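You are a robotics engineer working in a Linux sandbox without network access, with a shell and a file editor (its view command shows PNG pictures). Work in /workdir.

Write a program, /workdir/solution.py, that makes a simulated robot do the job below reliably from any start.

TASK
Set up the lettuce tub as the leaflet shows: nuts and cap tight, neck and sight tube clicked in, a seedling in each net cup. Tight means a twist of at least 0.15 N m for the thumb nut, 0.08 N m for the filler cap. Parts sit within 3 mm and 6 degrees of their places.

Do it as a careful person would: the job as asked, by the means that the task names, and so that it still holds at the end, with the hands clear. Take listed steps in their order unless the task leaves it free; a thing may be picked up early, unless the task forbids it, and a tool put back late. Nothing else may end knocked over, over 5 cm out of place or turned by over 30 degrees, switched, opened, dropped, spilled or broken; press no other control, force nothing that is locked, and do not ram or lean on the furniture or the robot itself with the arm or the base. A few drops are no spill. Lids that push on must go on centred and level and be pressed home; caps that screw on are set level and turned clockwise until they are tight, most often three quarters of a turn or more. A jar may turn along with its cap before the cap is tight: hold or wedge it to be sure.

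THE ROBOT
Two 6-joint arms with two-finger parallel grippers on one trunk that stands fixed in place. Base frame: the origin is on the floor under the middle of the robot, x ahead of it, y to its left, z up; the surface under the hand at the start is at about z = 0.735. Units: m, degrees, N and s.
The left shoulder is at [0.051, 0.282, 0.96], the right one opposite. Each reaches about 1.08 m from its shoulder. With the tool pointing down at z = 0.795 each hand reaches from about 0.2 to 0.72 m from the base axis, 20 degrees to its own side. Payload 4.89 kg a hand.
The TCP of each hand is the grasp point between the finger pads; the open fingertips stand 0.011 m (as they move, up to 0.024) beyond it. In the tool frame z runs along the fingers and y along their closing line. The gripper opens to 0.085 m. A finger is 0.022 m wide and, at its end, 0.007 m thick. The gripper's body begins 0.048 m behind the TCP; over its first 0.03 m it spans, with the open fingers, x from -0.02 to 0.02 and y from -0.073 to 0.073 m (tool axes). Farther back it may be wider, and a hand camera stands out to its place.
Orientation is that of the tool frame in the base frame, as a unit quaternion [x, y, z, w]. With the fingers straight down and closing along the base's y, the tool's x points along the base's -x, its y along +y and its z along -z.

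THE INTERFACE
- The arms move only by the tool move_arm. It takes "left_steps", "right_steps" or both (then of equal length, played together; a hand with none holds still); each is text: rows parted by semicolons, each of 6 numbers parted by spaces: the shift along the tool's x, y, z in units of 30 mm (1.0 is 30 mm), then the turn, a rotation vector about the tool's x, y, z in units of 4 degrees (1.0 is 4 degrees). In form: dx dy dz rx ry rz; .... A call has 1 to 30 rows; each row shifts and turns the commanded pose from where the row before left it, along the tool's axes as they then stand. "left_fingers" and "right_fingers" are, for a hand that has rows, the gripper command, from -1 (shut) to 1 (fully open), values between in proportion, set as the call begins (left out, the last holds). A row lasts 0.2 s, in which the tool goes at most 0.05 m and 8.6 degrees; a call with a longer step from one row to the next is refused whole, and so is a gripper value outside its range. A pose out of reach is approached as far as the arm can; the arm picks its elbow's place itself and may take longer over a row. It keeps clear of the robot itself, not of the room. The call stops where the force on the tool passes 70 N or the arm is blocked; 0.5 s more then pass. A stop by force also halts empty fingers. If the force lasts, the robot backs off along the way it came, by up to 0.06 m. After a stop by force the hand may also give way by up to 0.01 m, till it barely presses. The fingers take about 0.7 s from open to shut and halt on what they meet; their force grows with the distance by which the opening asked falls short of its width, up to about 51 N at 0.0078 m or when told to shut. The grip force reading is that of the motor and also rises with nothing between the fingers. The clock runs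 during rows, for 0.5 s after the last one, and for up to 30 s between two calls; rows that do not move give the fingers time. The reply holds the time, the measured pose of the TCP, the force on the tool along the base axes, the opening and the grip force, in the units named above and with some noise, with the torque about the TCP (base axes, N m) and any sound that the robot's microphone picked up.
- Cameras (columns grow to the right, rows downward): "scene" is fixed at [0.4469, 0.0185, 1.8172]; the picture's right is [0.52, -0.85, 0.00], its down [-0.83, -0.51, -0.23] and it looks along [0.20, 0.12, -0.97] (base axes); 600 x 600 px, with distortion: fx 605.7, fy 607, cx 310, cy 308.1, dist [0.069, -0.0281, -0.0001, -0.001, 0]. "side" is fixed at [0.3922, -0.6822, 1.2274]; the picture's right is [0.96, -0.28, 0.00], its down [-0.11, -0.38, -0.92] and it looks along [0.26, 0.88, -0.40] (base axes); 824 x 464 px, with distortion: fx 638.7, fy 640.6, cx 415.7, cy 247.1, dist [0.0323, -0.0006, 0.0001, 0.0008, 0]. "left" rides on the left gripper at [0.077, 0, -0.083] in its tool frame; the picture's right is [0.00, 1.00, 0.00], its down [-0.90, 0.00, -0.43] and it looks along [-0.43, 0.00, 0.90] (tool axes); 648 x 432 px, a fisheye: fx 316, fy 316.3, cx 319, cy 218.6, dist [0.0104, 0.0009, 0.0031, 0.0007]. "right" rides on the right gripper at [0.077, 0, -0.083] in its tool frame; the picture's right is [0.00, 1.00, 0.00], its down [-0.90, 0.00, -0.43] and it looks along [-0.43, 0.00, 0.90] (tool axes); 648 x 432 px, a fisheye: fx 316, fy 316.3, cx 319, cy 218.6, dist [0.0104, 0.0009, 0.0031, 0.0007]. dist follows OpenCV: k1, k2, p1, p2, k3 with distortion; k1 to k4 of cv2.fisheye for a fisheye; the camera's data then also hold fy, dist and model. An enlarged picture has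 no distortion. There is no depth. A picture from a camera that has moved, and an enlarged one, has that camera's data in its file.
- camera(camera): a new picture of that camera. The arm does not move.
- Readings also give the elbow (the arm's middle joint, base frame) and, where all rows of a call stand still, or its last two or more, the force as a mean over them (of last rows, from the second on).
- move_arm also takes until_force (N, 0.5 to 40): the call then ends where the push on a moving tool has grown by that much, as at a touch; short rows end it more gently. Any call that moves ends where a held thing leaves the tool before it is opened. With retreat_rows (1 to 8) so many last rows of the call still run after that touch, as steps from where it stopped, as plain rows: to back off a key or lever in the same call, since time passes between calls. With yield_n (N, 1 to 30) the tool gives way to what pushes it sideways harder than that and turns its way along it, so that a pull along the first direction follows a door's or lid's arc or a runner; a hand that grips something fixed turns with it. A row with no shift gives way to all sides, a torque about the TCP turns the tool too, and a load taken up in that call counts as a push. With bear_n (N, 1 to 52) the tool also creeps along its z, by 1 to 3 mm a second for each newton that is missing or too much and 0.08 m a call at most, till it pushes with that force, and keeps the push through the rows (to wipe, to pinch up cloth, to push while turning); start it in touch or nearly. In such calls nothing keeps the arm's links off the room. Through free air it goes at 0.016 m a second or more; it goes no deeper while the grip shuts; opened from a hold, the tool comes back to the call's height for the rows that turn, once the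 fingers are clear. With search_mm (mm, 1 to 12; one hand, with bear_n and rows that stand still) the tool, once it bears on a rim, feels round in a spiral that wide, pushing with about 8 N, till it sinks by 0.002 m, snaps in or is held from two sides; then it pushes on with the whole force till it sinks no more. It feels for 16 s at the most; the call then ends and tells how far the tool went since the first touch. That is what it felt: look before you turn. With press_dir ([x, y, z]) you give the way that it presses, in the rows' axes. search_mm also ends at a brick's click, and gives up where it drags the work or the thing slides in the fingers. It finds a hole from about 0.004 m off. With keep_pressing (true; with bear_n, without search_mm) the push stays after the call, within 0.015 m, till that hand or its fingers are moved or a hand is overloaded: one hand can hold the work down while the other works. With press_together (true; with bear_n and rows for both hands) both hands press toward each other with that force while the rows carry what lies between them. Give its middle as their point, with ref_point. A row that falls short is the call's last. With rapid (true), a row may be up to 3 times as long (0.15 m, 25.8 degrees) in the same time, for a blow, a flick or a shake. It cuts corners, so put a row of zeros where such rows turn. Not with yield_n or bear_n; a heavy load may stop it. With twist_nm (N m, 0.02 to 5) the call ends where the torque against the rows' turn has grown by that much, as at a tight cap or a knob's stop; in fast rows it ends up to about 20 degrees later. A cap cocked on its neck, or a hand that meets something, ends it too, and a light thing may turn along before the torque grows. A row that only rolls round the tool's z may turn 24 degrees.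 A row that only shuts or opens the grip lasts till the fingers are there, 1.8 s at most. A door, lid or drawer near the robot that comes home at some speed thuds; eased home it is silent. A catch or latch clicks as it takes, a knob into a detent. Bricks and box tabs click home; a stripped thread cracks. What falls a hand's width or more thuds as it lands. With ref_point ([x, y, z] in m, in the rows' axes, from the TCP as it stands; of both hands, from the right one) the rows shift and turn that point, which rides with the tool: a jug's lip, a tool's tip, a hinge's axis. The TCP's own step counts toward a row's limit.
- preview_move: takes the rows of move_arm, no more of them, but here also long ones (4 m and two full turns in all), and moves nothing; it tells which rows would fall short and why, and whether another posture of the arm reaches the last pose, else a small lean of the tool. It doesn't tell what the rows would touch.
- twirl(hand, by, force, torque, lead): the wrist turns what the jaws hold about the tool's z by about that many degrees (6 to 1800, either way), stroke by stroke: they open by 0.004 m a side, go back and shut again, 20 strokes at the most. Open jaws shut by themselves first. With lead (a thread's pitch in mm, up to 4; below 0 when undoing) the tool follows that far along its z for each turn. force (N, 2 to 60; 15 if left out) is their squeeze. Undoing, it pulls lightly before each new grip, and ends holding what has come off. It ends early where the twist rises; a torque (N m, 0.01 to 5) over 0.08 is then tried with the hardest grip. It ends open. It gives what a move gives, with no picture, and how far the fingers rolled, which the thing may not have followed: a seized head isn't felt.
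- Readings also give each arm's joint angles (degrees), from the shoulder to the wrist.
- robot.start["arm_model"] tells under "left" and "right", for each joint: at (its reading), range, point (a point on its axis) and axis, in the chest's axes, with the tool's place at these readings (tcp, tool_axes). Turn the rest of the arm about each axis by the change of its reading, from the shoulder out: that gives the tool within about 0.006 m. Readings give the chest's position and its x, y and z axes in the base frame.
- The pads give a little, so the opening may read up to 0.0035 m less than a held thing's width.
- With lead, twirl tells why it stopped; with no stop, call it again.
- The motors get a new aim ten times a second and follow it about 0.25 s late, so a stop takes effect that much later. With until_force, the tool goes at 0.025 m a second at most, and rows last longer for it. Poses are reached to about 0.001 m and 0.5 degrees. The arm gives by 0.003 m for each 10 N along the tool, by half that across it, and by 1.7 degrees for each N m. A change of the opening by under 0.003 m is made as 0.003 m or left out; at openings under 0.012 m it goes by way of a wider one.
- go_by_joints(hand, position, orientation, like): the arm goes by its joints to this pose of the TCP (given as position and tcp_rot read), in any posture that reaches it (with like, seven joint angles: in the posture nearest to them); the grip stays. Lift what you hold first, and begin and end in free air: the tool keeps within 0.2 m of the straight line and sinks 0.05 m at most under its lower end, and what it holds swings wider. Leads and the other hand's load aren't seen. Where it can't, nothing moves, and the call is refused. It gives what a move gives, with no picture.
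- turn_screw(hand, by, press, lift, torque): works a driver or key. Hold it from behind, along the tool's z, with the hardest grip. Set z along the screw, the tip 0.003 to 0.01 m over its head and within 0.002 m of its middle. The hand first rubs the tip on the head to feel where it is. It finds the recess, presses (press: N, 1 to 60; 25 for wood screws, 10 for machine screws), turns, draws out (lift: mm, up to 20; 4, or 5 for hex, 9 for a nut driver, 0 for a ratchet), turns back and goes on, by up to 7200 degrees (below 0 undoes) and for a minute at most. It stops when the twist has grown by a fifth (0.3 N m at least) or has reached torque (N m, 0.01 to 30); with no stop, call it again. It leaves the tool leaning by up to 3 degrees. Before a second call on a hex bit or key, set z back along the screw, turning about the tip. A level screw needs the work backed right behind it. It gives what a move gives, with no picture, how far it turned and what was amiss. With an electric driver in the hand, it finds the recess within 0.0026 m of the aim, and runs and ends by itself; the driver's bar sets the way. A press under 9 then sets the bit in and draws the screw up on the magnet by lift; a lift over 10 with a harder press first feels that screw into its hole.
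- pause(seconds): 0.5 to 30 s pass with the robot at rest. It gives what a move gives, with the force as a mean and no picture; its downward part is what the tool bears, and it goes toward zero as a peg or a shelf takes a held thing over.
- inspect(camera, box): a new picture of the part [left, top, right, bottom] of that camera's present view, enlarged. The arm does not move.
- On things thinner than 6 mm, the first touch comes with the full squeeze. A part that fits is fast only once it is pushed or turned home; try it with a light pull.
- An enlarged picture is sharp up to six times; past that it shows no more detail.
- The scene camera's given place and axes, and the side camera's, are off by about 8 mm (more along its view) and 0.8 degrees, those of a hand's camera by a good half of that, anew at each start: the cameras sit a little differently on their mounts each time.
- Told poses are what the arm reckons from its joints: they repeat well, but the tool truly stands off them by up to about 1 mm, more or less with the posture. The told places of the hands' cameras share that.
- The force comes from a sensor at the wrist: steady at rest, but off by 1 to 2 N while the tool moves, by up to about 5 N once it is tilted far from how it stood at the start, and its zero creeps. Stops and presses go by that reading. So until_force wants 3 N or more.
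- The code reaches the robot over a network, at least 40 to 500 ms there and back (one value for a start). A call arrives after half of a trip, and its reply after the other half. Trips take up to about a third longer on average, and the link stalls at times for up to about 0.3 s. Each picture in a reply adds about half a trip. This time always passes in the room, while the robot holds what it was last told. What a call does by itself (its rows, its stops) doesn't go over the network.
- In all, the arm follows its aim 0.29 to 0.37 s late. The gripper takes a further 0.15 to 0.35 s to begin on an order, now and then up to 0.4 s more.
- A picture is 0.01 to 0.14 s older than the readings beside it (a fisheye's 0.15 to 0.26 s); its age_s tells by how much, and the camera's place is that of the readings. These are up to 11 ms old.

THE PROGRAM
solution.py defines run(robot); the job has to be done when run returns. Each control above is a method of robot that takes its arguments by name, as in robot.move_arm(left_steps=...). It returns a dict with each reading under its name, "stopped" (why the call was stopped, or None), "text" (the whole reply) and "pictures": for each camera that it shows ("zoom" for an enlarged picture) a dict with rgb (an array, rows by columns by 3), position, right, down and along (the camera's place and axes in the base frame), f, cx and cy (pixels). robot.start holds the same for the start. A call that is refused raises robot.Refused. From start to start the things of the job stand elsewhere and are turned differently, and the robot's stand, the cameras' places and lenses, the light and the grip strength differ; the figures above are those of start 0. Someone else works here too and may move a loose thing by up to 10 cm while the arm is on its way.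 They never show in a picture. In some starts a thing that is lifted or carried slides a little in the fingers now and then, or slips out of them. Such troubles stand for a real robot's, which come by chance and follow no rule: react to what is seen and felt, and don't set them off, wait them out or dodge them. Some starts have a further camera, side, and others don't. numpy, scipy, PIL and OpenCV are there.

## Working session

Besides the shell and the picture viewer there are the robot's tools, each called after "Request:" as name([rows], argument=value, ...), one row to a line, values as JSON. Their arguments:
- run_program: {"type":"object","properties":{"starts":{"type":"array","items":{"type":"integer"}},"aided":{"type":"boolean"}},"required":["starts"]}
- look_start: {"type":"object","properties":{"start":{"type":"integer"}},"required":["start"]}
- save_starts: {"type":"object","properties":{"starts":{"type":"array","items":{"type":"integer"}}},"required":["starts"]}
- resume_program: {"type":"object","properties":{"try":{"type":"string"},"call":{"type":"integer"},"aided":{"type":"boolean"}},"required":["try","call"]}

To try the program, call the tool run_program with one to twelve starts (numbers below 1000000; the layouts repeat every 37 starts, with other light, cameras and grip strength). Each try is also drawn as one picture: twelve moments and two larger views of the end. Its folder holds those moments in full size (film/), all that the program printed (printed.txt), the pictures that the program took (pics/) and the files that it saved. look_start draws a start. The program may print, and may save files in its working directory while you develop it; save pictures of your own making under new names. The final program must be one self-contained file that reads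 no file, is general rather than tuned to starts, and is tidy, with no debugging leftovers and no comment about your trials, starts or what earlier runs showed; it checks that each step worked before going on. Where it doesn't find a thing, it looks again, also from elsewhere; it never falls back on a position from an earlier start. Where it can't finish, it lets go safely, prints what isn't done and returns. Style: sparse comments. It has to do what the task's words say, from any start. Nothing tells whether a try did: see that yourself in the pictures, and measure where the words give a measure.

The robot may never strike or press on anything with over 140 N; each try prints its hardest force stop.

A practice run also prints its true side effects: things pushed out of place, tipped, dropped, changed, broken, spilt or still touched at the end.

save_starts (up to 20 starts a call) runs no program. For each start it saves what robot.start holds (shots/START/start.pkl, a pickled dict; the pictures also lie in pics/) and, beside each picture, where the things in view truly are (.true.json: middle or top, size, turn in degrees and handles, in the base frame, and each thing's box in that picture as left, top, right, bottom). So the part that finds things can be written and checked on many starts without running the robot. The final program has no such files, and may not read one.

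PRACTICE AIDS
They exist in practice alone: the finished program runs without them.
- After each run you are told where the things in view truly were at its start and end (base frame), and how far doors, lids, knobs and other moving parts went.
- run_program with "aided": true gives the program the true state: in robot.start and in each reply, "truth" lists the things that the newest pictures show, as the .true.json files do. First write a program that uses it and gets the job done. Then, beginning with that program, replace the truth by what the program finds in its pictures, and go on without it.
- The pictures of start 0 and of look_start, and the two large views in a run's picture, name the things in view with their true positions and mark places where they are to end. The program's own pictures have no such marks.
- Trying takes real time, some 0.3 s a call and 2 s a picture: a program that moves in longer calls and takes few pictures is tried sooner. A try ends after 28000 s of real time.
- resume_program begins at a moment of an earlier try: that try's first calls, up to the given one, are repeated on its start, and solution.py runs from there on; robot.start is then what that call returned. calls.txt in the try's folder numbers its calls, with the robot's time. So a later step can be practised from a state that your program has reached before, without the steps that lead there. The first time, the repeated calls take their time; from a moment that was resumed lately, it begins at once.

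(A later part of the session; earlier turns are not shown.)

```bash
cd /workdir && cat src/0_base.py src/1_shapes.py src/2_vision.py
```

```text
"""Sets up the lettuce tub in the leaflet's order, with the two hand cameras as the only eyes."""
from copy import copy
from functools import lru_cache
from itertools import product

import cv2
import numpy as np
from scipy.ndimage import gaussian_filter1d
from scipy.spatial.transform import Rotation

MM = 0.001
UP = np.array([0.0, 0.0, 1.0])
RNG = np.random.default_rng(0)


class Trouble(Exception):
    """A step did not work."""


class Missing(Trouble):
    """A part is nowhere to be seen."""


# ---------------------------------------------------------------- geometry

def norm(v):
    return np.linalg.norm(v, axis=-1)


def unit(v):
    return v / np.maximum(norm(v), 1e-12)[..., None]


def dot(a, b):
    return np.sum(a * b, axis=-1)


def turn(vector):
    """Rotation matrices of rotation vectors in degrees."""
    return Rotation.from_rotvec(vector, degrees=True).as_matrix()


def turn_of(matrix):
    return Rotation.from_matrix(matrix).as_rotvec(degrees=True)


def angle(a, b):
    return np.degrees(np.arctan2(norm(np.cross(a, b)), dot(a, b)))


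def frame(z, x):
    """Axes with this z, and with x as near to the given one as can be."""
    z, x = np.broadcast_arrays(unit(z), x)
    y = unit(np.cross(z, x + [1e-7, 2e-7, 0]))
    return np.stack([np.cross(y, z), y, z], -1)


def heading(degrees):
    a = np.radians(degrees)
    return np.stack([np.cos(a), np.sin(a), 0 * a], -1)


def leaning(tilt, azimuth):
    t = np.radians(tilt)
    return np.sin(t)[..., None] * heading(azimuth) + np.cos(t)[..., None] * UP


def placed(points, p, R):
    """Points given in a frame, or in each of many frames, in the base frame."""
    return points @ np.swapaxes(R, -1, -2) + p[..., None, :]


# ---------------------------------------------------------------- shapes

# In the plane of log(red / green) and log(blue / green) each colour is a wedge: its direction, its half
# width at grey, how fast it widens, and its range, which is longer in shade. Then its log(lightness).
COLOURS = {
    'black': (125, 0.07, 0, (-0.12, 0.03), (-9, -0.22)),
    'dark': (200, 9, 0, (-9, 9), (-9, -0.8)),
    'soil': (-43, 0.05, 0.08, (0.08, 0.145), (-9, -0.3)),
    'leaf': (246, 0.0, 0.3, (0.25, 9), (-9, 9)),
    'green': (208, 0.0, 0.33, (0.25, 9), (-9, 9)),
    'yellow': (272, 0.0, 0.33, (0.2, 9), (-1.3, 9)),
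    'orange': (-44, 0.0, 0.35, (0.39, 9), (-1.6, 9)),
    'white': (125, 0.095, 0, (-0.11, 0.15), (-0.55, 9)),
    'blue': (133, 0.05, 0.2, (0.2, 9), (-9, 9)),
}
TABLE_HUE = (-0.157, 0, -0.05)
BLACK, DARK, SOIL, LEAF, GREEN, YELLOW, ORANGE, WHITE, BLUE = range(len(COLOURS))


def spread(weights, n):
    """n indices, spread in proportion to the weights."""
    total = np.cumsum(weights)
    return np.searchsorted(total, (np.arange(n) + 0.5) / n * total[-1])


class Lathe:
    """A solid of revolution about its z, given by its section: radius and height in mm."""

    def __init__(self, name, section, colours, rests=(), slotted=()):
        self.name, self.rests, self.slotted = name, rests, slotted
        self.section = np.array(section) * MM
        self.colours = np.resize(colours, len(section))
        self.palette = np.setdiff1d(self.colours, DARK)
        self.radius, self.height = self.section.max(0)
        self.middle = UP * self.height / 2
        solid = np.zeros((1100, 300), np.uint8)
        cv2.fillPoly(solid, [np.round(self.section * 1e4 + [0, 20]).astype(np.int32)], 1)
        self.solid = solid > 0
        self.core = cv2.erode(solid, np.ones((3, 3), np.uint8)) > 0
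        self.hull = np.array([r * heading(a) + h * UP for r, h in self.section for a in np.arange(0.0, 360, 24)])
        around = np.pad(solid[::5, ::5], ((156, 160), (0, 160)))
        self.distances = cv2.distanceTransform(1 - around, cv2.DIST_L2, 0) / 2 - 0.25

    def distance(self, local):
        """How far points are from the solid, in mm and up to about 80."""
        rows, columns = self.distances.shape
        return self.distances[np.clip(2 * local[..., 2] + 160.5, 0, rows - 1).astype(int),
                              np.clip(2 * norm(local[..., :2]) + 0.5, 0, columns - 1).astype(int)]

    def sole(self, tilt):
        """Height of the middle over a level top that it rests on."""
        t = np.radians(np.asarray(tilt))[..., None]
        r, h = self.section.T
        return np.max(r * np.sin(t) + (self.height / 2 - h) * np.cos(t), -1)

    def surface(self, face, along, around):
        """Points, outward normals, and tangents round and along the axis."""
        start = self.section[face]
        dr, dh = (np.roll(self.section, -1, 0) - self.section)[face].T
        out = heading(around)
        points = (start[:, 0] + along * dr)[:, None] * out + (start[:, 1] + along * dh)[:, None] * UP
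        normal = unit(dh[:, None] * out - dr[:, None] * UP)
        return points, normal, np.cross(UP, out), unit(dr[:, None] * out + dh[:, None] * UP)

    def crosses(self, solid, points, rays, steps):
        trail = points[:, None] + rays[:, None] * steps[:, None]
        r = np.clip(norm(trail[..., :2]) * 1e4 + 0.5, 0, 299).astype(int)
        h = np.clip(trail[..., 2] * 1e4 + 20.5, 0, 1099).astype(int)
        return solid[h, r].any(1)

    @lru_cache(None)
    def look(self, tilt):
        """Edges, and spots within and round the outline, seen from this tilt towards x."""
        eye = self.middle + 0.2 * leaning(tilt, 0.0)
        steps = np.geomspace(0.4 * MM, self.height + self.radius, 50)
        edges, faces = [], []
        for i, ((r, h), (r2, h2)) in enumerate(zip(self.section, np.roll(self.section, -1, 0))):
            n = int(r * 3000)
            edges += [(i, 0, 360 * k / n, 0) for k in range(n)]
            n = int(np.hypot(r2 - r, h2 - h) / (2 * MM)) + 1
            faces += [(i, (k + 0.5) / n, a + 7 * k, np.hypot(r2 - r, h2 - h) * (r + r2) / n)
                      for k in range(n) for a in range(0, 360, 15)]
            cosine = (r + (r2 - r) / (h2 - h) * (eye[2] - h)) / max(eye[0], 1e-9) if h2 > h + MM else 2
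            if abs(cosine) < 1:
                edges += [(i, (k + 0.5) / n, s * np.degrees(np.arccos(cosine)), 1) for k in range(n) for s in (-1, 1)]
        face, along, around, limb = np.array(edges).T
        points, _, ring, line = self.surface(face.astype(int), along, around)
        tangent = np.where(limb[:, None] > 0, line, ring)
        rays = unit(eye - points)
        side = unit(np.cross(tangent, rays))
        filled = [self.crosses(self.solid, points + s * 0.6 * MM * side, rays, np.r_[-steps, steps]) for s in (-1, 1)]
        outward = side * (1.0 * filled[0] - filled[1])[:, None]
        colour = np.where(self.colours == DARK, self.colours[0], self.colours)[face.astype(int)]
        seen = ~self.crosses(self.core, points, rays, steps) & (norm(np.cross(tangent, rays)) > 0.25)
        seen &= colour != LEAF
        outward[dot(outward, (points - self.middle) * [1, 1, 0.01]) < -0.1 * MM] = 0
        rim = spread(seen * norm(outward) * norm(np.cross(tangent, rays)) + 1e-9, 36)
        outer = points[rim] + outward[rim] * np.resize([1.5 * MM, 3 * MM], (36, 1)), colour[rim]
        edges = [v[seen] for v in (points, tangent, outward, colour)]

        face, along, around, area = np.array(faces).T
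        points, normal, _, _ = self.surface(face.astype(int), along, around)
        rays = unit(eye - points)
        shown = area * (np.maximum(dot(normal, rays), 0) * ~self.crosses(self.core, points, rays, steps) + 1e-6)
        shown[np.isin(face, self.slotted)] /= 8
        colour = self.colours[face.astype(int)]
        inner = spread(shown / np.sqrt(np.bincount(colour, shown)[colour]), 48)
        return edges, (np.r_[points[inner], outer[0]], np.r_[colour[inner], outer[1]])

    def facing(self, p, R, eye):
        sight = eye - p - R[..., 2] * self.height / 2
        return 4 * np.round(angle(sight, R[..., 2]) / 4).astype(int), frame(R[..., 2], sight)

    def edges(self, p, R, eye):
        """Points, tangents, outward directions (zero within the outline) and colours."""
        tilt, axes = self.facing(p, R, eye)
        points, tangent, outward, colour = self.look(int(tilt))[0]
        return placed(points, p, axes), tangent @ axes.T, outward @ axes.T, colour

    def spots(self, p, R, eye):
        """For many poses: 48 points that show the given colours, then 36 that do not."""
        tilt, axes = self.facing(p, R, eye)
        tilts, index = np.unique(tilt, return_inverse=True)
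        points, colour = map(np.array, zip(*[self.look(int(t))[1] for t in tilts]))
        return placed(points[index], p, axes), colour[index]


def outline(half_x, half_y):
    """Points and outward normals round a rectangle given in mm."""
    points, normals = [], []
    for side, (depth, half) in enumerate([(half_x, half_y), (half_y, half_x)] * 2):
        out, along = heading(90.0 * side), heading(90.0 * side + 90)
        for t in np.linspace(9 - half, half - 9, int(half / 3)):
            points.append(depth * out + t * along)
            normals.append(out)
    return np.array(points) * MM, np.array(normals)


def circle(x, y, radius):
    """Points and inward normals round a hole given in mm."""
    out = heading(np.linspace(0, 360, int(14 + radius), endpoint=False))
    return ([x, y, 0] + radius * out) * MM, -out


def box_distance(local, box):
    """How far points are from a box given by its ranges of x, y and z."""
    beyond = np.maximum(np.array(box[::2]) - local, local - np.array(box[1::2]))
    return norm(np.maximum(beyond, 0)) + np.minimum(beyond.max(-1), 0)


class Plate:
    """A box with its top at its own z = 0, given in mm by half its length and width and by its depth."""

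    def __init__(self, name, colour, size, holes=(), lathes=(), boxes=()):
        x, y, depth = size
        self.name, self.colour, self.lathes = name, colour, lathes
        self.middle, self.radius = np.zeros(3), np.hypot(x, y) * MM
        self.boxes = boxes or [(-x, x, -y, y, -depth, 0)]
        self.hull = np.array(list(product(np.linspace(-x, x, 9), np.linspace(-y, y, 13), (0, -depth)))) * MM
        rim, outward = outline(x, y)
        self.rim, self.outward = map(np.concatenate, zip((rim, outward), *[circle(*hole) for hole in holes]))
        inner = np.array(list(product(np.linspace(5 - x, x - 5, 7), np.linspace(5 - y, y - 5, 9), [0])))
        for *at, radius in holes:
            inner = inner[norm(inner[:, :2] - at) > radius + 3]
        gaps = np.array([(*at, 0) for *at, radius in holes if radius > 5] * 2).reshape(-1, 3)
        outer = (rim + 5 * MM * outward)[spread(np.ones(len(rim)), 36 - len(gaps))]
        self.marks = np.r_[inner[spread(np.ones(len(inner)), 48)] * MM, gaps * MM, outer]

    def distance(self, local):
        return np.min([box_distance(local, box) for box in self.boxes], 0)

    def edges(self, p, R, eye):
        sight = (eye - p) @ R
        clean = dot(sight - self.rim, self.outward) < 0
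        out = self.outward[clean] @ R.T
        found = [(placed(self.rim[clean], p, R), np.cross(R[:, 2], out), out, np.full(len(out), self.colour))]
        for lathe, place in self.lathes:
            points, tangent, outward, colour = lathe.edges(p + R @ place * MM, R, eye)
            seen = (points - p) @ R[:, 2] > -15 * MM
            found.append([v[seen] for v in (points, tangent, 0 * outward, colour)])
        return [np.concatenate(v) for v in zip(*found)]

    def spots(self, p, R, eye):
        return placed(self.marks, p, R), np.full((len(p), len(self.marks)), self.colour)


STUDS = [(0, 128), (0, -128)]
RING_AT, NECK_AT = (-52, -100), (52, -100)
CUPS_AT = list(product((46, -46), (88, 26, -36)))

STUD = Lathe('stud', [(0, 0), (8.6, 0), (8.6, 30), (3.1, 30), (3.1, 45.8), (2.1, 46.8), (0, 46.8)], BLUE)
TUB = Plate('tub', BLUE, (85.05, 139.8, 71), lathes=[(STUD, (*at, -29)) for at in STUDS],
            boxes=[(-85, -80, -140, 140, -71, 1), (80, 85, -140, 140, -71, 1), (-85, 85, -140, -135, -71, 1),
                   (-85, 85, 135, 140, -71, 1), (-9, 9, 119, 137, -71, 1), (-9, 9, -137, -119, -71, 1),
                   (-3, 3, 125, 131, 0, 18), (-3, 3, -131, -125, 0, 18), (-85, 85, -140, 140, -71, -67.5)])
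LID = Plate('lid', WHITE, (87, 142, 4),
            holes=[(*at, 3.5) for at in STUDS] + [(*at, 21) for at in CUPS_AT] + [(*NECK_AT, 12.1), (*RING_AT, 7.4)],
            boxes=[(-87, 87, -142, 142, -4, 0), (-6, 6, -31, 31, 0, 24)])
LEAFLET = Plate('leaflet', WHITE, (148.5, 210, 1), boxes=[(-152, 152, -214, 214, -130, 3)])

FLOAT = Lathe('float', [(0, 0), (15, 0), (15, 26.3), (12.1, 29.4), (2.5, 29.4), (2.5, 94.5), (0, 97)], ORANGE,
              rests=(0, 95))
NUT = Lathe('thumb nut', [(3.35, 0), (8, 0), (8, 3), (12.8, 3), (12.8, 15), (3.35, 15)], BLACK,
            rests=(0, 25, 50, 90, 180))
TUBE = Lathe('sight tube', [(5, 0), (7.2, 0), (7.2, 5.9), (11.6, 5.9), (11.6, 11.1), (9, 11.1), (9, 30.8), (9, 50.9),
                            (9, 63), (8, 64), (0, 64), (0, 58), (5, 58)], WHITE, rests=(0, 93))
NECK = Lathe('filler neck', [(9.85, 0), (11.9, 0), (11.9, 7.5), (18.1, 7.5), (18.1, 10.4), (12.85, 10.4), (12.85, 25),
                             (9.85, 25)], [GREEN] * 7 + [DARK], rests=(0, 25, 50, 110, 180))
CAP = Lathe('filler cap', [(13.3, 0), (17.4, 0), (17.4, 14.2), (16.6, 15.3), (0, 15.3), (0, 13.3), (13.3, 13.3)],
            YELLOW, rests=(0, 22, 90, 180))
CUP = Lathe('net cup', [(0, 0), (14.6, 0), (21.3, 34.4), (26, 34.4), (26, 36.9), (23.5, 36.9), (23.5, 46.4),
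                        (20.4, 46.4), (19.2, 33), (13, 3), (0, 3)], BLACK, rests=(0, 20, 72, 180), slotted=(1, 8))
SEEDLING = Lathe('seedling', [(0, 0), (12.2, 0), (17.4, 50.7), (6, 50.7), (15, 70), (8, 80), (0, 80)],
                 [SOIL] * 3 + [LEAF] * 3 + [SOIL], rests=(0, 84))

# what shows of a cup in the lid, and of a seedling in a cup
COLLAR = Lathe('net cup', [(20.4, 34.4), (26, 34.4), (26, 36.9), (23.5, 36.9), (23.5, 46.4), (20.4, 46.4)], BLACK)
SPROUT = Lathe('seedling', [(0, 45), (16.8, 45), (17.4, 50.7), (6, 50.7), (15, 70), (8, 80), (0, 80)],
               SEEDLING.colours)


class Thing:
    """A shape with its place p and axes R, how well it matched a picture, and how coarse that was."""

    def __init__(self, shape, p, R):
        self.shape, self.p, self.R = shape, p, R
        self.score, self.grain = 0.0, np.inf

    @property
    def axis(self):
        return self.R[:, 2]

    @property
    def tilt(self):
        return angle(self.axis, UP)

    @property
    def middle(self):
        return self.p + self.R @ self.shape.middle

    @property
    def hull(self):
        return placed(self.shape.hull, self.p, self.R)

    def at(self, x, y, z):
        return self.p + self.R @ [x, y, z] * MM

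    def local(self, points):
        return (points - self.p) @ self.R / MM

    def distance(self, points):
        return self.shape.distance(self.local(points))

    def seen_from(self, p, R):
        return Thing(self.shape, (self.p - p) @ R, R.T @ self.R)

    def carried_by(self, p, R):
        return Thing(self.shape, p + R @ self.p, R @ self.R)

    def overlaps(self, other):
        return norm(self.middle - other.middle) < 0.7 * (self.shape.radius + other.shape.radius)

    def copy(self):
        return Thing(self.shape, self.p, self.R)


# ---------------------------------------------------------------- vision

CAMERA_AT = np.array([77, 0, -83]) * MM
CAMERA_AXES = turn([0, -25.5, 0]) @ turn([0, 0, 90])
UNSURE = 0.35


def tip_depth(width):
    """How far the fingertips stand beyond the TCP."""
    return 0.0245 - 0.05715 + np.sqrt(0.05715 ** 2 - (width / 2 - 0.0054) ** 2)


class Camera:
    """What is learnt of a hand camera: how it sits off its told place, and its colour cast."""

    def __init__(self):
        self.shift, self.twist, self.cast = np.zeros(3), np.eye(3), np.zeros(3)


class View:
    """An enlarged picture from a hand camera."""

    def __init__(self, picture, camera, width):
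        self.camera, self.width = camera, width
        self.rgb = np.ascontiguousarray(picture['rgb'], np.uint8)
        self.f, self.centre = picture['f'], np.array([picture['cx'], picture['cy']]) - 0.5
        self.told_eye = np.array(picture['position'])
        self.told_axes = frame(np.array(picture['along']), np.array(picture['right']))
        self.tool_R = self.told_axes @ CAMERA_AXES.T
        self.tool_p = self.told_eye - self.tool_R @ CAMERA_AT
        self.weigh()

    @property
    def eye(self):
        return self.told_eye + self.told_axes @ self.camera.shift

    @property
    def axes(self):
        return self.told_axes @ self.camera.twist

    def project(self, points):
        local = (points - self.eye) @ self.axes
        return local[..., :2] * (self.f / np.maximum(local[..., 2:], 0.01)) + self.centre

    def rays(self, pixels):
        return unit(np.insert((pixels - self.centre) / self.f, 2, 1, -1)) @ self.axes.T

    def index(self, pixels):
        """Rows and columns; what lies outside the picture falls on its border."""
        column, row = np.moveaxis(np.clip(pixels + 0.5, 0, np.array(self.rgb.shape[1::-1]) - 1).astype(int), -1, 0)
        return row, column

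    def cover(self, mask, points):
        pixels = np.clip(self.project(points), -9000, 9000).astype(np.int32)
        cv2.fillConvexPoly(mask, cv2.convexHull(pixels), 1)
        return mask

    def screen(self, things):
        """From now on what lies within the outlines of these things counts as hidden."""
        self.hidden = self.blind.astype(np.uint8)
        for thing in things:
            self.cover(self.hidden, thing.hull)

    def grain(self, thing):
        return norm(thing.middle - self.eye) / self.f / max(self.shows(thing), 0.01) ** 4

    def allows(self, thing):
        """Whether the thing shows where it is thought to be, or may be hidden there."""
        return likeness(thing.shape, thing.p[None], thing.R[None], [self])[0] > 0.65 * self.shows(thing) - 0.2

    def shows(self, thing):
        """The share of a thing that is in plain sight."""
        points = thing.shape.spots(thing.p[None], thing.R[None], self.eye)[0][0, :48]
        return 1 - self.hidden[self.index(self.project(points))].mean()

    def log(self):
        return np.log(cv2.GaussianBlur(self.rgb.astype(np.float32), (0, 0), 0.8) + 12)

    def weigh(self):
        """Marks what the fingers hide, and rates how well each pixel shows each colour."""
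        blind = np.pad(np.zeros(np.array(self.rgb.shape[:2]) - 6, np.uint8), 3, constant_values=1)
        y, z = self.width / 2 / MM, tip_depth(self.width) / MM
        for side in (-1, 1):
            for half, corners in ((12, [(y - 1, z + 1), (y + 9, z + 1), (y + 16, z - 20), (y - 1, z - 38)]),
                                  (15, [(y - 1, z - 38), (y + 16, z - 20), (y + 33, z - 48), (68, -80), (10, -80)])):
                points = np.array([(s * half, side * a, b) for a, b in corners for s in (-1, 1)]) * MM
                self.cover(blind, placed(points, self.tool_p, self.tool_R))
        self.blind, self.hidden = blind > 0, blind
        red, green, blue = np.moveaxis(self.log() - self.camera.cast.astype(np.float32), -1, 0)
        light = (red + green + blue) / 3
        red, blue, light = red - green, blue - green, light - np.percentile(light[~self.blind][::7], 70)
        self.evidence = np.empty((len(COLOURS), *light.shape), np.uint8)
        for layer, (hue, width, widening, strength, lightness) in zip(self.evidence, COLOURS.values()):
            c, s, _ = heading(hue).tolist()
            along, across = c * red + s * blue, np.abs(c * blue - s * red)
            margin = np.min([width + widening * along - across, along - strength[0], strength[1] - along - 0.15 * light,
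                             (light - lightness[0]) / 6, (lightness[1] - light) / 6], 0)
            layer[:] = 255 * np.clip(0.5 + margin / 0.05, 0, 1)

    def sample(self, pixels):
        x, y = np.moveaxis(pixels.astype(np.float32), -1, 0)
        return cv2.remap(self.rgb, x, y, cv2.INTER_LINEAR, borderMode=cv2.BORDER_REPLICATE).astype(np.float32)


def balance(views, table):
    """Sets their camera's colour cast from points on the bare table."""
    shades = []
    for view in views:
        index = view.index(view.project(table))
        shades.append(view.log()[index][~view.blind[index]])
    shades = np.concatenate(shades)
    views[0].camera.cast = np.median(shades - shades[:, 1:2], 0) - TABLE_HUE
    for view in views:
        view.weigh()


def likeness(shape, p, R, views):
    """For many poses, how well the shape's colours fill its outline and stop there."""
    total = 0
    for view in views:
        points, colour = shape.spots(p, R, view.eye)
        index = view.index(view.project(points))
        evidence = np.where(view.hidden[index], UNSURE, view.evidence[(colour, *index)] / 255)
        total = total + evidence[:, :48].mean(1) - 0.7 * evidence[:, 48:].mean(1)
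    return total / len(views)


def settle(thing, views, slack, axes=np.eye(3)):
    """Shakes a thing into the pose of best likeness; slack is in mm along and degrees about the axes."""
    shape, mean, scatter = thing.shape, np.zeros(6), np.eye(6)
    for _ in range(5):
        steps = RNG.multivariate_normal(mean, scatter, 100)
        steps[0] = mean
        R = turn(steps[:, 3:] * slack[3:] @ axes.T) @ thing.R
        p = thing.middle + steps[:, :3] * slack[:3] @ axes.T * MM - R @ shape.middle
        scores = likeness(shape, p, R, views)
        best = np.argsort(0.01 * dot(steps, steps) - scores)[:15]
        mean, scatter = steps[best].mean(0), 0.7 * np.cov(steps[best].T) + 0.3 * scatter
    thing.p, thing.R, thing.score = p[best[0]], R[best[0]], scores[best[0]]


def match(thing, view, reach):
    """Finds the thing's edges in a view: points, normals of their planes of sight, weights, outline's length."""
    points, tangent, outward, colour = thing.shape.edges(thing.p, thing.R, view.eye)
    pixels = view.project(points)
    keep = view.hidden[view.index(pixels)] == 0
    if not keep.any():
        return np.zeros((0, 3)), np.zeros((0, 3)), np.zeros(0), 0
    points, tangent, outward, colour, pixels = (v[keep] for v in (points, tangent, outward, colour, pixels))
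    along = unit(view.project(points + 1e-4 * tangent) - pixels)
    across = along[:, ::-1] * [1, -1]
    facing = np.sign(dot(view.project(points + 1e-4 * outward) - pixels, across))
    span = max(reach * MM * view.f / norm(thing.middle - view.eye), 1.5)
    pitch = max(0.5, span / 12)
    t = pitch * np.arange(-int(span / pitch) - 8, int(span / pitch) + 9)
    line = pixels[:, None] + t[:, None] * across[:, None]
    shades = sum(view.sample(line + k * pitch * along[:, None]) for k in (-2, 0, 2)) / 3
    change = gaussian_filter1d(shades, 1.8, 1, 1) / np.sqrt(shades.mean(2, keepdims=True) + 20)
    evidence = view.evidence[(colour[:, None], *view.index(line))] / 255
    beyond = facing[:, None] * t > 0
    own, other = (np.einsum('nt,ntc->nc', w / w.sum(1, keepdims=True), shades)
                  for w in ((evidence ** 2 + 0.01) * (1.05 - beyond), ((1 - evidence) ** 2 + 0.01) * (0.05 + beyond)))
    key = other - own
    key = unit(key - own * (dot(own, key) / (dot(own, own) + 3600))[:, None])  # blind to shading
    inner = facing[:, None] == 0
    slope = np.where(inner, norm(change), np.maximum(facing[:, None] * dot(change, key[:, None]), 0))
    drop = np.clip(-10 * facing[:, None] * gaussian_filter1d(evidence, 4, 1, 1), 0, 1)
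    worth = np.minimum(slope / 0.3, 1) * np.where(inner, 0.5 if reach < 1.5 else 0.1, 0.15 + drop)
    peak = (slope >= np.roll(slope, 1, 1)) & (slope > np.roll(slope, -1, 1)) & (np.abs(t) <= span)
    worth = worth * (peak & (view.hidden[view.index(line)] == 0))
    i = np.clip(np.argmax(worth * np.sqrt(slope) * np.exp(-0.7 * (t / span) ** 2), 1), 1, len(t) - 2)
    row = np.arange(len(i))
    a, b, c = (slope[row, i + k] for k in (-1, 0, 1))
    found = t[i] + pitch * np.clip(0.5 * (a - c) / np.minimum(a - 2 * b + c, -1e-9), -1, 1)
    normal = unit(np.cross(view.rays(pixels + found[:, None] * across), tangent))
    return points, normal, worth[row, i], np.count_nonzero(facing)


def align(thing, views, slack, axes=np.eye(3), reaches=(3, 2, 1.2, 0.8, 0.6), camera=None):
    """Fits a thing's edges, and a camera's seat if one is given. Returns a rating of the fit, near 1 if good."""
    start, unknowns = thing.copy(), 12 if camera else 6
    prior = np.diag(1 / np.r_[slack, 6, 6, 6, 1, 1, 1][:unknowns] ** 2)
    for reach in reaches:
        rows, gaps, worth, outline = [], [], [], 0
        for view in views:
            points, normal, weight, outer = match(thing, view, reach)
            outline += outer
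            arm, sight = points - thing.middle, points - view.eye
            rows.append(np.c_[normal @ axes, np.radians(np.cross(arm, normal) @ axes / MM),
                              -normal @ view.told_axes, np.radians(np.cross(normal, sight) @ view.told_axes / MM)])
            gaps.append(dot(normal, sight) / MM)
            worth.append(weight)
        rows, gaps, worth = np.concatenate(rows)[:, :unknowns], np.concatenate(gaps), np.concatenate(worth)
        if len(gaps) < 12:
            return 0.0
        gone = np.r_[(thing.middle - start.middle) @ axes / MM, turn_of(thing.R @ start.R.T) @ axes]
        if camera:
            gone = np.r_[gone, camera.shift / MM, turn_of(camera.twist)]
        step = np.zeros(unknowns)
        for scale in (0.8, 0.4, 0.25, 0.25):
            weight = worth / (1 + ((gaps + rows @ step) / (scale * reach)) ** 2) * 1200 * len(views) / len(gaps)
            step = -np.linalg.solve(rows.T * weight @ rows + prior, rows.T * weight @ gaps + prior @ gone)
        middle = thing.middle + axes @ step[:3] * MM
        thing.R = turn(axes @ step[3:6]) @ thing.R
        thing.p = middle - thing.R @ thing.shape.middle
        if camera:
            camera.shift, camera.twist = camera.shift + step[6:9] * MM, turn(step[9:]) @ camera.twist
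    fits = np.minimum(worth / 0.3, 1) / (1 + ((gaps + rows @ step) / 0.35) ** 2)
    return (np.sum(fits) - 0.3 * len(fits)) / (0.5 * max(outline, 12))


def locate(shape, centre, distance, yaws, views):
    """Finds a level plate within some distance of a point, and turned by one of the yaws."""
    steps = np.arange(-distance, distance, 0.012)
    x, y, yaw = np.array(list(product(steps, steps, yaws))).T
    p, R = centre + np.c_[x, y, 0 * x], turn(yaw[:, None] * UP)
    scores = np.concatenate([likeness(shape, p[i:i + 2000], R[i:i + 2000], views) for i in range(0, len(p), 2000)])
    thing = Thing(shape, p[np.argmax(scores)], R[np.argmax(scores)])
    settle(thing, views, np.array([6, 6, 0.1, 0.01, 0.01, 4]))
    return thing
```

```bash
cd /workdir && cat src/3_bench.py src/4_arm.py src/5_plan.py
```

```text
# ---------------------------------------------------------------- the bench

# Boxes in mm from the middle of the tub's rim: their ranges of x, y and z.
TABLE = (-385, 430, -650, 550, -999, -80)
BOARD = (-120, 210, -430, 430, -99, -71)
BASIN = (-85, 85, -140, 140, -99, -67.5)
CLOTH = (-95, 145, -650, -436, -99, -35)
RACK = (150, 190, -200, 200, -99, -61)
HOLDERS = [(150, 180, -308, -272, -99, -62), (147, 183, -397, -353, -99, -62)]
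CLEATS = [(-100, -85, -82, 82, -99, -59), (85, 100, -82, 82, -99, -59), (-52, 52, -154, -140, -99, -59),
          (-52, 52, 140, 154, -99, -59)]
WALLS = [(425, 999, -999, 999, -999, 999), (-999, 999, 540, 999, -999, 999)]
FIXTURES = [TABLE, BOARD, CLOTH, RACK, *HOLDERS, *CLEATS, *WALLS]
COUNTS = {CUP: 6, SEEDLING: 6, FLOAT: 1, NECK: 1, CAP: 1, NUT: 2, TUBE: 1}
FLAT = np.array([1, 1, 0.02, 0.01, 0.01, 0.01])


def within(local, box, margin=0):
    x, y = local[..., 0], local[..., 1]
    return (x > box[0] - margin) & (x < box[1] + margin) & (y > box[2] - margin) & (y < box[3] + margin)


def tilted(tilts, step):
    """Axes with these tilts, towards all sides; and the tilt of each."""
    tilts, azimuths = np.array([(t, a) for t in tilts for a in range(0, 360, step if t % 180 else 360)], float).T
    return frame(leaning(tilts, azimuths), heading(azimuths + 90)), tilts


class Bench:
    """What is known of the things on the table."""

    def __init__(self, tub):
        self.tub, self.lid, self.loose, self.fitted = tub, None, [], []
        self.leaflet = Thing(LEAFLET, tub.at(305, 15, 54), tub.R @ turn([0, -61.5, 0]))

    @property
    def closed(self):
        return self.lid in self.fitted

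    def all(self, shape):
        return [t for t in [self.lid] + self.loose if t and t.shape is shape]

    def ground(self, points):
        local = self.tub.local(points)
        top = np.where(within(local, BOARD), BOARD[5], TABLE[5])
        return self.tub.p[2] + MM * np.where(within(local, BASIN), 5 if self.closed else BASIN[5], top)

    def clearance(self, points, *but):
        """How far points are from everything known, in mm and up to about 80."""
        local = self.tub.local(points)
        low, high = local.reshape(-1, 3).min(0), local.reshape(-1, 3).max(0)
        found = np.full(points.shape[:-1], 99.0)
        for box in FIXTURES:
            if np.all(box[::2] < high + 30) and np.all(box[1::2] > low - 30):
                found = np.minimum(found, box_distance(local, box))
        for thing in {self.tub, self.leaflet, self.lid, *self.loose, *self.fitted} - {None, *but}:
            corners = self.tub.local(thing.hull)
            near = np.all((local > corners.min(0) - 80) & (local < corners.max(0) + 80), -1)
            found[near] = np.minimum(found[near], thing.distance(points[near]))
        return found

    def screen(self, view, *but):
        view.screen([t for t in self.loose + self.fitted if t not in but and t.shape is not LID])

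    def guesses(self, shape, view):
        """Poses at rest for which the shape's middle lies among its colours."""
        stand = [self.tub.at(430, y, -80) for y in (-240, 270)]
        shut = view.cover(view.hidden.copy(), np.r_[1.06 * self.leaflet.hull - 0.06 * self.leaflet.p, stand])
        for white in {self.tub, self.lid} - {None} if shape is TUBE else ():
            view.cover(shut, white.hull)
        step = max(int(0.4 * min(shape.radius, 0.02) * view.f / (view.eye[2] - self.tub.p[2] + 0.07)), 3)
        near = cv2.blur(view.evidence[shape.palette].max(0) * (1 - shut), (3 * step, 3 * step))
        rays = view.rays(np.argwhere(near[::step, ::step] > 70)[:, ::-1] * float(step))
        rays = rays[rays[:, 2] < -0.3][:, None]
        R, tilts = tilted(shape.rests, 30)
        floor = self.tub.p[2] + MM * (5 if self.closed else TABLE[5])
        for _ in range(3):
            middle = view.eye + rays * ((floor + shape.sole(tilts) - view.eye[2]) / rays[..., 2])[..., None]
            floor = self.ground(middle)
        local = self.tub.local(middle)
        seed, rest = np.nonzero(within(local, TABLE, -30) & ~within(local, CLOTH))
        return middle[seed, rest] - R[rest] @ shape.middle, R[rest]

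    def best_pose(self, shape, p, R, scores, views):
        """Tries the ways of resting near the best guess, and lets the edges choose."""
        middle, axis, stereo = p + R @ shape.middle, R[..., 2], len(views) > 1
        upright = (axis[:, 2] > 0.99) & (np.abs(p[:, 2] - self.ground(p)) < MM)
        near = norm(middle - middle[np.argmax(scores)]) < 0.012 + shape.height / 4
        left, found = np.where(near & (scores > scores.max() - 0.35), scores + upright, -1), []
        while left.max() > 0 and len(found) < (8 if stereo else 4):
            i = np.argmax(left)
            left[upright if upright[i] else angle(axis, axis[i]) < (45 if stereo else 65)] = -1
            thing = Thing(shape, p[i], R[i])
            slack = 3 * FLAT if upright[i] else np.array([3, 3, 3 if stereo else 1, 10, 10, 10])
            settle(thing, views, slack)
            edges = align(thing, views, slack / (1 if stereo else 3), reaches=(2, 1.2, 0.9, 0.7)[:3 + stereo])
            thing.score = likeness(shape, thing.p[None], thing.R[None], views)[0]
            found.append((thing.score + 0.3 * edges + upright[i] * (0.04 if stereo else 0.22), thing))
        return max(found, key=lambda v: v[0])[1]

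    def keep(self, thing, view):
        self.screen(view)
        if not self.closed:
            view.cover(view.hidden, self.tub.hull)
        if view.allows(thing) and not any(thing.overlaps(other) for other in self.loose):
            self.loose.append(thing)

    def scan(self, view):
        """Brings the list of loose things up to date with a view."""
        known, self.loose = sorted(self.loose, key=lambda t: norm(t.middle - view.eye)), []
        view.screen([])
        for thing in [t for t in known if view.grain(t) > t.grain]:
            self.keep(thing, view)
        self.screen(view)
        guesses = {shape: self.guesses(shape, view) for shape, count in COUNTS.items()
                   if count > sum(t.shape is shape for t in self.fitted)}
        for enough, shape in product((0.72, 0.55), guesses):
            p, R = guesses[shape]
            while len(p):
                scores = likeness(shape, p, R, [view])
                p, R, scores = (v[scores > 0.3] for v in (p, R, scores))
                if not len(p) or scores.max() < enough - 0.2:
                    break
                thing = self.best_pose(shape, p, R, scores, [view])
                if thing.score < enough:
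                    break
                thing.grain = view.grain(thing) * (0.85 / thing.score) ** 4
                self.loose.append(thing)
                view.cover(view.hidden, thing.hull)
            guesses[shape] = p, R
        for thing in known:
            self.keep(thing, view)

    def stand_up(self, thing, views):
        """Refits a thing as standing straight on the ground."""
        thing.p, thing.R = thing.middle * [1, 1, 0] + self.ground(thing.p) * UP, np.eye(3)
        align(thing, views, 2 * FLAT, reaches=(2, 1.2, 0.8, 0.6))

    def study(self, thing, views):
        """Works out from two views how a thing lies."""
        shape = thing.shape
        for view in views:
            self.screen(view, thing)
        p, R = self.guesses(shape, views[-1])
        near = norm(p + R @ shape.middle - thing.middle) < 0.015 + shape.height / 2
        p, R = np.r_[p[near], [thing.p]], np.r_[R[near], [thing.R]]
        sight = thing.middle - views[-1].eye
        p, R = np.r_[p, p + 6 * MM * sight / sight[2]], np.r_[R, R]
        found = self.best_pose(shape, p, R, likeness(shape, p, R, views), views)
        thing.p, thing.R, thing.score = found.p, found.R, found.score
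        if thing.tilt < 8 and abs(thing.p[2] - self.ground(thing.p)) < 4 * MM:
            self.stand_up(thing, views)

    def confirm(self, thing, view, earlier):
        """Refines a thing's pose with the last view before the grip."""
        before = thing.copy()
        self.screen(view, thing)
        if thing.shape is LID:
            align(thing, [view], np.array([3, 3, 0.5, 0.3, 0.3, 1]))
        elif thing.tilt < 1:
            settle(thing, [view], 1.5 * FLAT)
            self.stand_up(thing, [view])
        else:
            align(thing, earlier + [view, view], np.array([2, 2, 2, 6, 6, 6]))
        thing.score = likeness(thing.shape, thing.p[None], thing.R[None], [view])[0]
        if thing.score < 0.6 * view.shows(thing) - 0.1 or norm(thing.middle - before.middle) > 5 * MM:
            raise Trouble(f'the {thing.shape.name} is no longer where it was')

    def find_lid(self, views):
        stand = [self.tub.at(430, y, -80) for y in (-240, 270)]
        points = []
        for view in views:
            view.screen([self.tub])
            view.cover(view.hidden, np.r_[1.06 * self.leaflet.hull - 0.06 * self.leaflet.p, stand])
            white = cv2.erode(view.evidence[WHITE] * (1 - view.hidden), np.ones((15, 15)))
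            rays = view.rays(np.argwhere(white[::6, ::6] > 200)[:, ::-1] * 6.0)
            points.append(view.eye + rays * ((self.tub.p[2] - 0.055 - view.eye[2]) / rays[:, 2:]))
        points = np.concatenate(points)
        points = points[within(self.tub.local(points), TABLE, -45)]
        self.lid = None
        if len(points) > 100:
            lid = locate(LID, np.median(points, 0), 0.06, np.arange(0.0, 360, 6), views)
            if align(lid, views, np.array([9, 9, 4, 3, 3, 5]), reaches=(9, 6, 4, 2.5, 1.5, 1)) > 0.3:
                self.lid = lid

    def drift(self, view, held):
        """How far off its known place the tub or its lid shows in this view."""
        base = self.lid if self.closed else self.tub
        seen = base.copy()
        self.screen(view)
        view.cover(view.hidden, held.hull)
        align(seen, [view], 2 * FLAT)
        return seen.p - base.p


# ---------------------------------------------------------------- arms

OPEN = 0.085


@lru_cache(None)
def gripper(opening):
    """Spheres that fill the hand at an opening in mm: their centres in the tool frame and radii in mm."""
    y, tip = opening / 2, tip_depth(opening * MM) / MM
    half = [(x, y + t, tip, 0) for x in (-11, -5.5, 0, 5.5, 11) for t in (0, 7)]
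    half += [(x, y + t, tip - back, 0) for back, thick in ((8, 9), (18, 12), (30, 14))
             for x in (-11, 0, 11) for t in (0, thick)]
    half += [(0, y + 10, tip - 40, 11), (0, y + 20, tip - 51, 13), (0, y / 2 + 30, -64, 20), (0, 20, -68, 20)]
    spheres = np.array([(x, side * y, z, r) for x, y, z, r in half for side in (-1, 1)]
                       + [(0, 0, z, 42) for z in (-110, -150, -190)]
                       + [(82, 0, -100, 26), (52, 0, -104, 20), (-42, 0, -102, 22), (0, 0, -242, 58)])
    return spheres[:, :3] * MM, spheres[:, 3]


class Arm:
    """One arm with its hand and camera. Poses are those of the TCP as the camera's data give it."""

    def __init__(self, robot, side):
        self.robot, self.side, self.mirror = robot, side, 1 if side == 'left' else -1
        self.shoulder = np.array([0.06, 0.42 * self.mirror, 0.96])
        self.camera, self.bias, self.load = Camera(), np.zeros(3), None
        self.read(robot.start)

    def read(self, reply):
        self.p = np.array(reply[self.side + '_position']) + self.bias
        self.R = Rotation.from_quat(reply[self.side + '_tcp_rot']).as_matrix()
        self.force = np.array(reply[self.side + '_ft_force'])
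        self.width, self.squeeze = reply[self.side + '_gripper_width'], reply[self.side + '_grasp_force']
        self.stopped, self.text = reply.get('stopped'), reply.get('text', '')

    @property
    def held(self):
        return self.load.carried_by(self.p, self.R)

    def wrist(self, p, z):
        """The direction of the wrist's middle link, its two joints, and how much reach is left."""
        out = p - 0.242 * z - self.shoulder
        aside = np.arcsin(np.minimum(0.134 / norm(out[..., :2]), 1))
        ahead = heading(np.degrees(np.arctan2(out[..., 1], out[..., 0]) + self.mirror * aside))
        left = np.cross(UP, ahead)
        link = unit(np.cross(z, left))
        joint = out - 0.1 * link
        joints = self.shoulder + np.stack([joint, joint + 0.127 * self.mirror * left], -2)
        return link, joints, 0.816 - np.hypot(dot(joint, ahead), joint[..., 2])

    def spare(self, p, z):
        """How far a pose lies within the room that the arm works in."""
        return np.minimum(self.wrist(p, z)[2], np.minimum(self.mirror * p[..., 1] + 0.45, (p - 0.242 * z)[..., 0] - 0.2))

    def roll(self, p, R):
        link = self.wrist(p, R[..., 2])[0]
        return np.degrees(np.arctan2(dot(link, R[..., 1]), -dot(link, R[..., 0])))

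    def axes(self, p, z, roll):
        return frame(z, -self.wrist(p, z)[0]) @ turn(np.multiply.outer(roll, UP))

    def body(self, p, R, opening):
        """Spheres that fill the hand and the wrist in these poses."""
        centres, radii = gripper(round(opening / MM))
        return np.concatenate([placed(centres, p, R), self.wrist(p, R[..., 2])[1]], -2), np.r_[radii, 62, 66]

    def play(self, rows, opening=None, **options):
        if opening is not None:
            options[self.side + '_fingers'] = float(np.clip(2 * opening / OPEN - 1, -1, 1))
        for first in range(0, len(rows), 30):
            text = ';'.join(' '.join(f'{v:.5f}' for v in row) for row in rows[first:first + 30])
            self.read(self.robot.move_arm(**{self.side + '_steps': text}, **options))
            if self.stopped:
                break

    def follow(self, p, R, still=2, **options):
        """Goes through the poses, one to a row."""
        p, R = np.r_[[self.p], p], np.r_[[self.R], R]
        shifts = np.einsum('nij,ni->nj', R[:-1], np.diff(p, axis=0)) / 0.03
        turns = turn_of(np.swapaxes(R[:-1], 1, 2) @ R[1:]) / 4
        self.play(np.r_[np.c_[shifts, turns], np.zeros((still, 6))], **options)

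    def line(self, p, R=None, step=0.03, **options):
        swing = turn_of(self.R.T @ (self.R if R is None else R))
        t = np.linspace(0, 1, int(max(norm(p - self.p) / step, norm(swing) / 6)) + 2)[1:, None]
        self.follow(self.p + t * (p - self.p), self.R @ turn(t * swing), **options)

    def adjust(self, p, R):
        """Comes to rest at a pose close by."""
        for _ in range(3):
            if norm(p - self.p) < 0.3 * MM and norm(turn_of(self.R.T @ R)) < 0.25:
                break
            self.line(p, R)

    def feel_down(self, z, slow=0.0, force=4):
        """Goes straight down to a height, slowly at the end. Tells whether it touched something."""
        fast = max(self.p[2] - z - slow, 0)
        drops = np.r_[np.linspace(0, fast, int(fast / 0.005) + 2)[1:],
                      np.linspace(fast, self.p[2] - z, int(slow / 0.0016) + 2)[1:]]
        self.follow(self.p - drops[:, None] * UP, np.tile(self.R, (len(drops), 1, 1)), until_force=force)
        return bool(self.stopped)

    def press(self, force, rows=8, **options):
        self.play(np.zeros((rows, 6)), bear_n=force, **options)

    def grip(self, opening):
        self.play(np.zeros((1, 6)), opening)

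    def look(self, centre, half):
        """An enlarged picture of the square round a point."""
        corners = centre + half * np.array(list(product((-1, 0, 1), (-1, 0, 1), (0,))))
        sight = (corners - self.p - self.R @ CAMERA_AT) @ self.R @ CAMERA_AXES
        pixels = [324, 216] + 317 * unit(sight[:, :2]) * np.arctan2(norm(sight[:, :2]), sight[:, 2])[:, None]
        box = np.r_[np.clip(pixels.min(0), 0, [580, 370]), np.clip(pixels.max(0), 60, [648, 432])]
        reply = self.robot.inspect(camera=self.side, box=[int(v) for v in box])
        view = View(reply['pictures']['zoom'], self.camera, self.width)
        self.bias, self.p = self.bias + view.tool_p - self.p, view.tool_p
        return view


# ---------------------------------------------------------------- grips

# Where on its axis a part is held, how far past that the fingertips reach, its width there and the
# opening to ask for, all in mm. The first hold is the best.
HOLDS = {
    FLOAT: [(75, 13, 5, 0), (48, 6, 5, 0), (14, 4, 30, 24), (14, 0, 30, 24)],
    NUT: [(9, 5.5, 25.6, 0), (9, 2, 25.6, 0), (9, -1, 25.6, 0)],
    TUBE: [(46, 20, 18, 0), (32, 5, 18, 0), (32, 1, 18, 0), (44, 4, 18, 0), (44, 0, 18, 0), (22, 1, 18, 0)],
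    NECK: [(19, 7, 25.7, 0), (19, 3, 25.7, 0), (9, 5, 36, 0), (9, 1, 36, 0)],
    CAP: [(8, 5, 34.8, 28), (8, 1, 34.8, 28), (8, -2, 34.8, 28)],
    CUP: [(43, 4.5, 49, 45.5), (43, 1.5, 49, 45.5), (35.6, 7, 52, 48.5), (35.6, 2, 52, 48.5)],
    SEEDLING: [(48, 7, 35, 32.5), (48, 3, 35, 32.5), (42, 5, 34, 31.5)],
    LID: [(13, 10, 12, 0)],
}
LEANS = (0, 10, 20, 32, 45, 57, 70, 90, 110, 125, 138)


class Grip:
    """A pose of the tool in a part's own frame, with the openings that go with it."""

    def __init__(self, hold, lean, play, cost):
        height, reach, self.width, self.ask = np.array(hold) * MM
        self.lean, self.opening, self.cost = lean, self.width + play * MM, cost
        self.R = turn([0, 180.0 + lean, 0])
        self.p = height * UP + self.R[:, 2] * (reach - tip_depth(self.width))

    def poses(self, p, R):
        return p + R @ self.p, R @ self.R


@lru_cache(None)
def grips(shape):
    """The grips in which nothing but the pads meets the part."""
    if shape is LID:
        found = [Grip(HOLDS[LID][0], 0, 20, 0) for _ in range(2)]
        for grip, yaw in zip(found, (90, 270)):
            grip.R = turn(yaw * UP) @ grip.R
        return found
    found = []
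    for (rank, hold), lean, play in product(enumerate(HOLDS[shape]), {*LEANS, *np.negative(LEANS)}, (13, 6)):
        grip = Grip(hold, lean, play, 0.3 * rank + abs(lean) / 40 + 3 / play)
        centres, radii = gripper(round(hold[2] + 2))
        if np.min(shape.distance(placed(centres, grip.p, grip.R) / MM) - 1.1 * radii) > 0:
            found.append(grip)
    return found


def hand_costs(bench, arm, choices, p, R, *but):
    """How awkward each grip is on a part in each of the poses; infinite where it cannot be done."""
    costs = np.full((len(choices), len(R)), np.inf)
    tools = [np.array(v) for v in zip(*[grip.poses(p, R) for grip in choices])]
    spare = np.minimum(*[arm.spare(tools[0] + rise * UP, tools[1][..., 2]) for rise in (0, 0.07)])
    tilt, roll = angle(tools[1][..., 2], -UP), np.abs(arm.roll(*tools))
    usable = (spare > 0.012) & (tilt < 60) & (roll < 168)
    for opening in {grip.opening for grip in choices}:
        these = usable & np.array([grip.opening == opening for grip in choices])[:, None]
        room = np.full(costs.shape, 99.0)
        for rise, weight in ((0, 3), (6, 1), (25, 1), (55, 1)):
            these &= room > 1.5
            if these.any():
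                centres, radii = arm.body(tools[0][these] + rise * MM * UP, tools[1][these], opening)
                gaps = (bench.clearance(centres, *but) - radii) * np.where(radii, 0.4, weight)
                room[these] = np.minimum(room[these], gaps.min(-1))
        these &= room > 1.5
        costs[these] = (6 / room + tilt / 50 + (roll / 170) ** 2 + 0.01 / spare)[these]
    return costs


class Plan:
    """Which arm takes a thing by which grip, and how the thing is turned where it is set down."""

    def __init__(self, arm, grip, goal, cost):
        self.arm, self.grip, self.goal, self.cost = arm, grip, goal, cost


def plan(bench, arms, thing, goals, lean, without=()):
    """The easiest way to bring a thing to the first of the goals that can be reached, or None."""
    choices = [grip for grip in grips(thing.shape) if abs(grip.lean) <= lean]
    spins = turn(np.arange(0, 1 if thing.shape is LID else 360, 15)[:, None] * UP)
    picks = [(arm, hand_costs(bench, arm, choices, thing.p, thing.R @ spins, thing, *without)) for arm in arms]
    for goal in goals:
        plans = []
        for arm, pick in picks:
            able = np.flatnonzero(np.isfinite(pick.min(1)))
            if len(able):
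                place = hand_costs(bench, arm, [choices[i] for i in able], goal.p, spins @ goal.R, thing, *without)
                for i, row in zip(able, place):
                    j, k = np.argmin(pick[i] + RNG.uniform(0, 0.1, len(spins))), np.argmin(row)
                    grip = copy(choices[i])
                    grip.p, grip.R = grip.poses(0, spins[j])
                    cost = pick[i, j] + row[k] + grip.cost + 0.3 * arms.index(arm)
                    plans.append(Plan(arm, grip, Thing(thing.shape, goal.p, spins[k] @ goal.R @ spins[j].T), cost))
        best = min(plans, key=lambda v: v.cost, default=None)
        if best and best.cost < np.inf:
            return best
    return None
```

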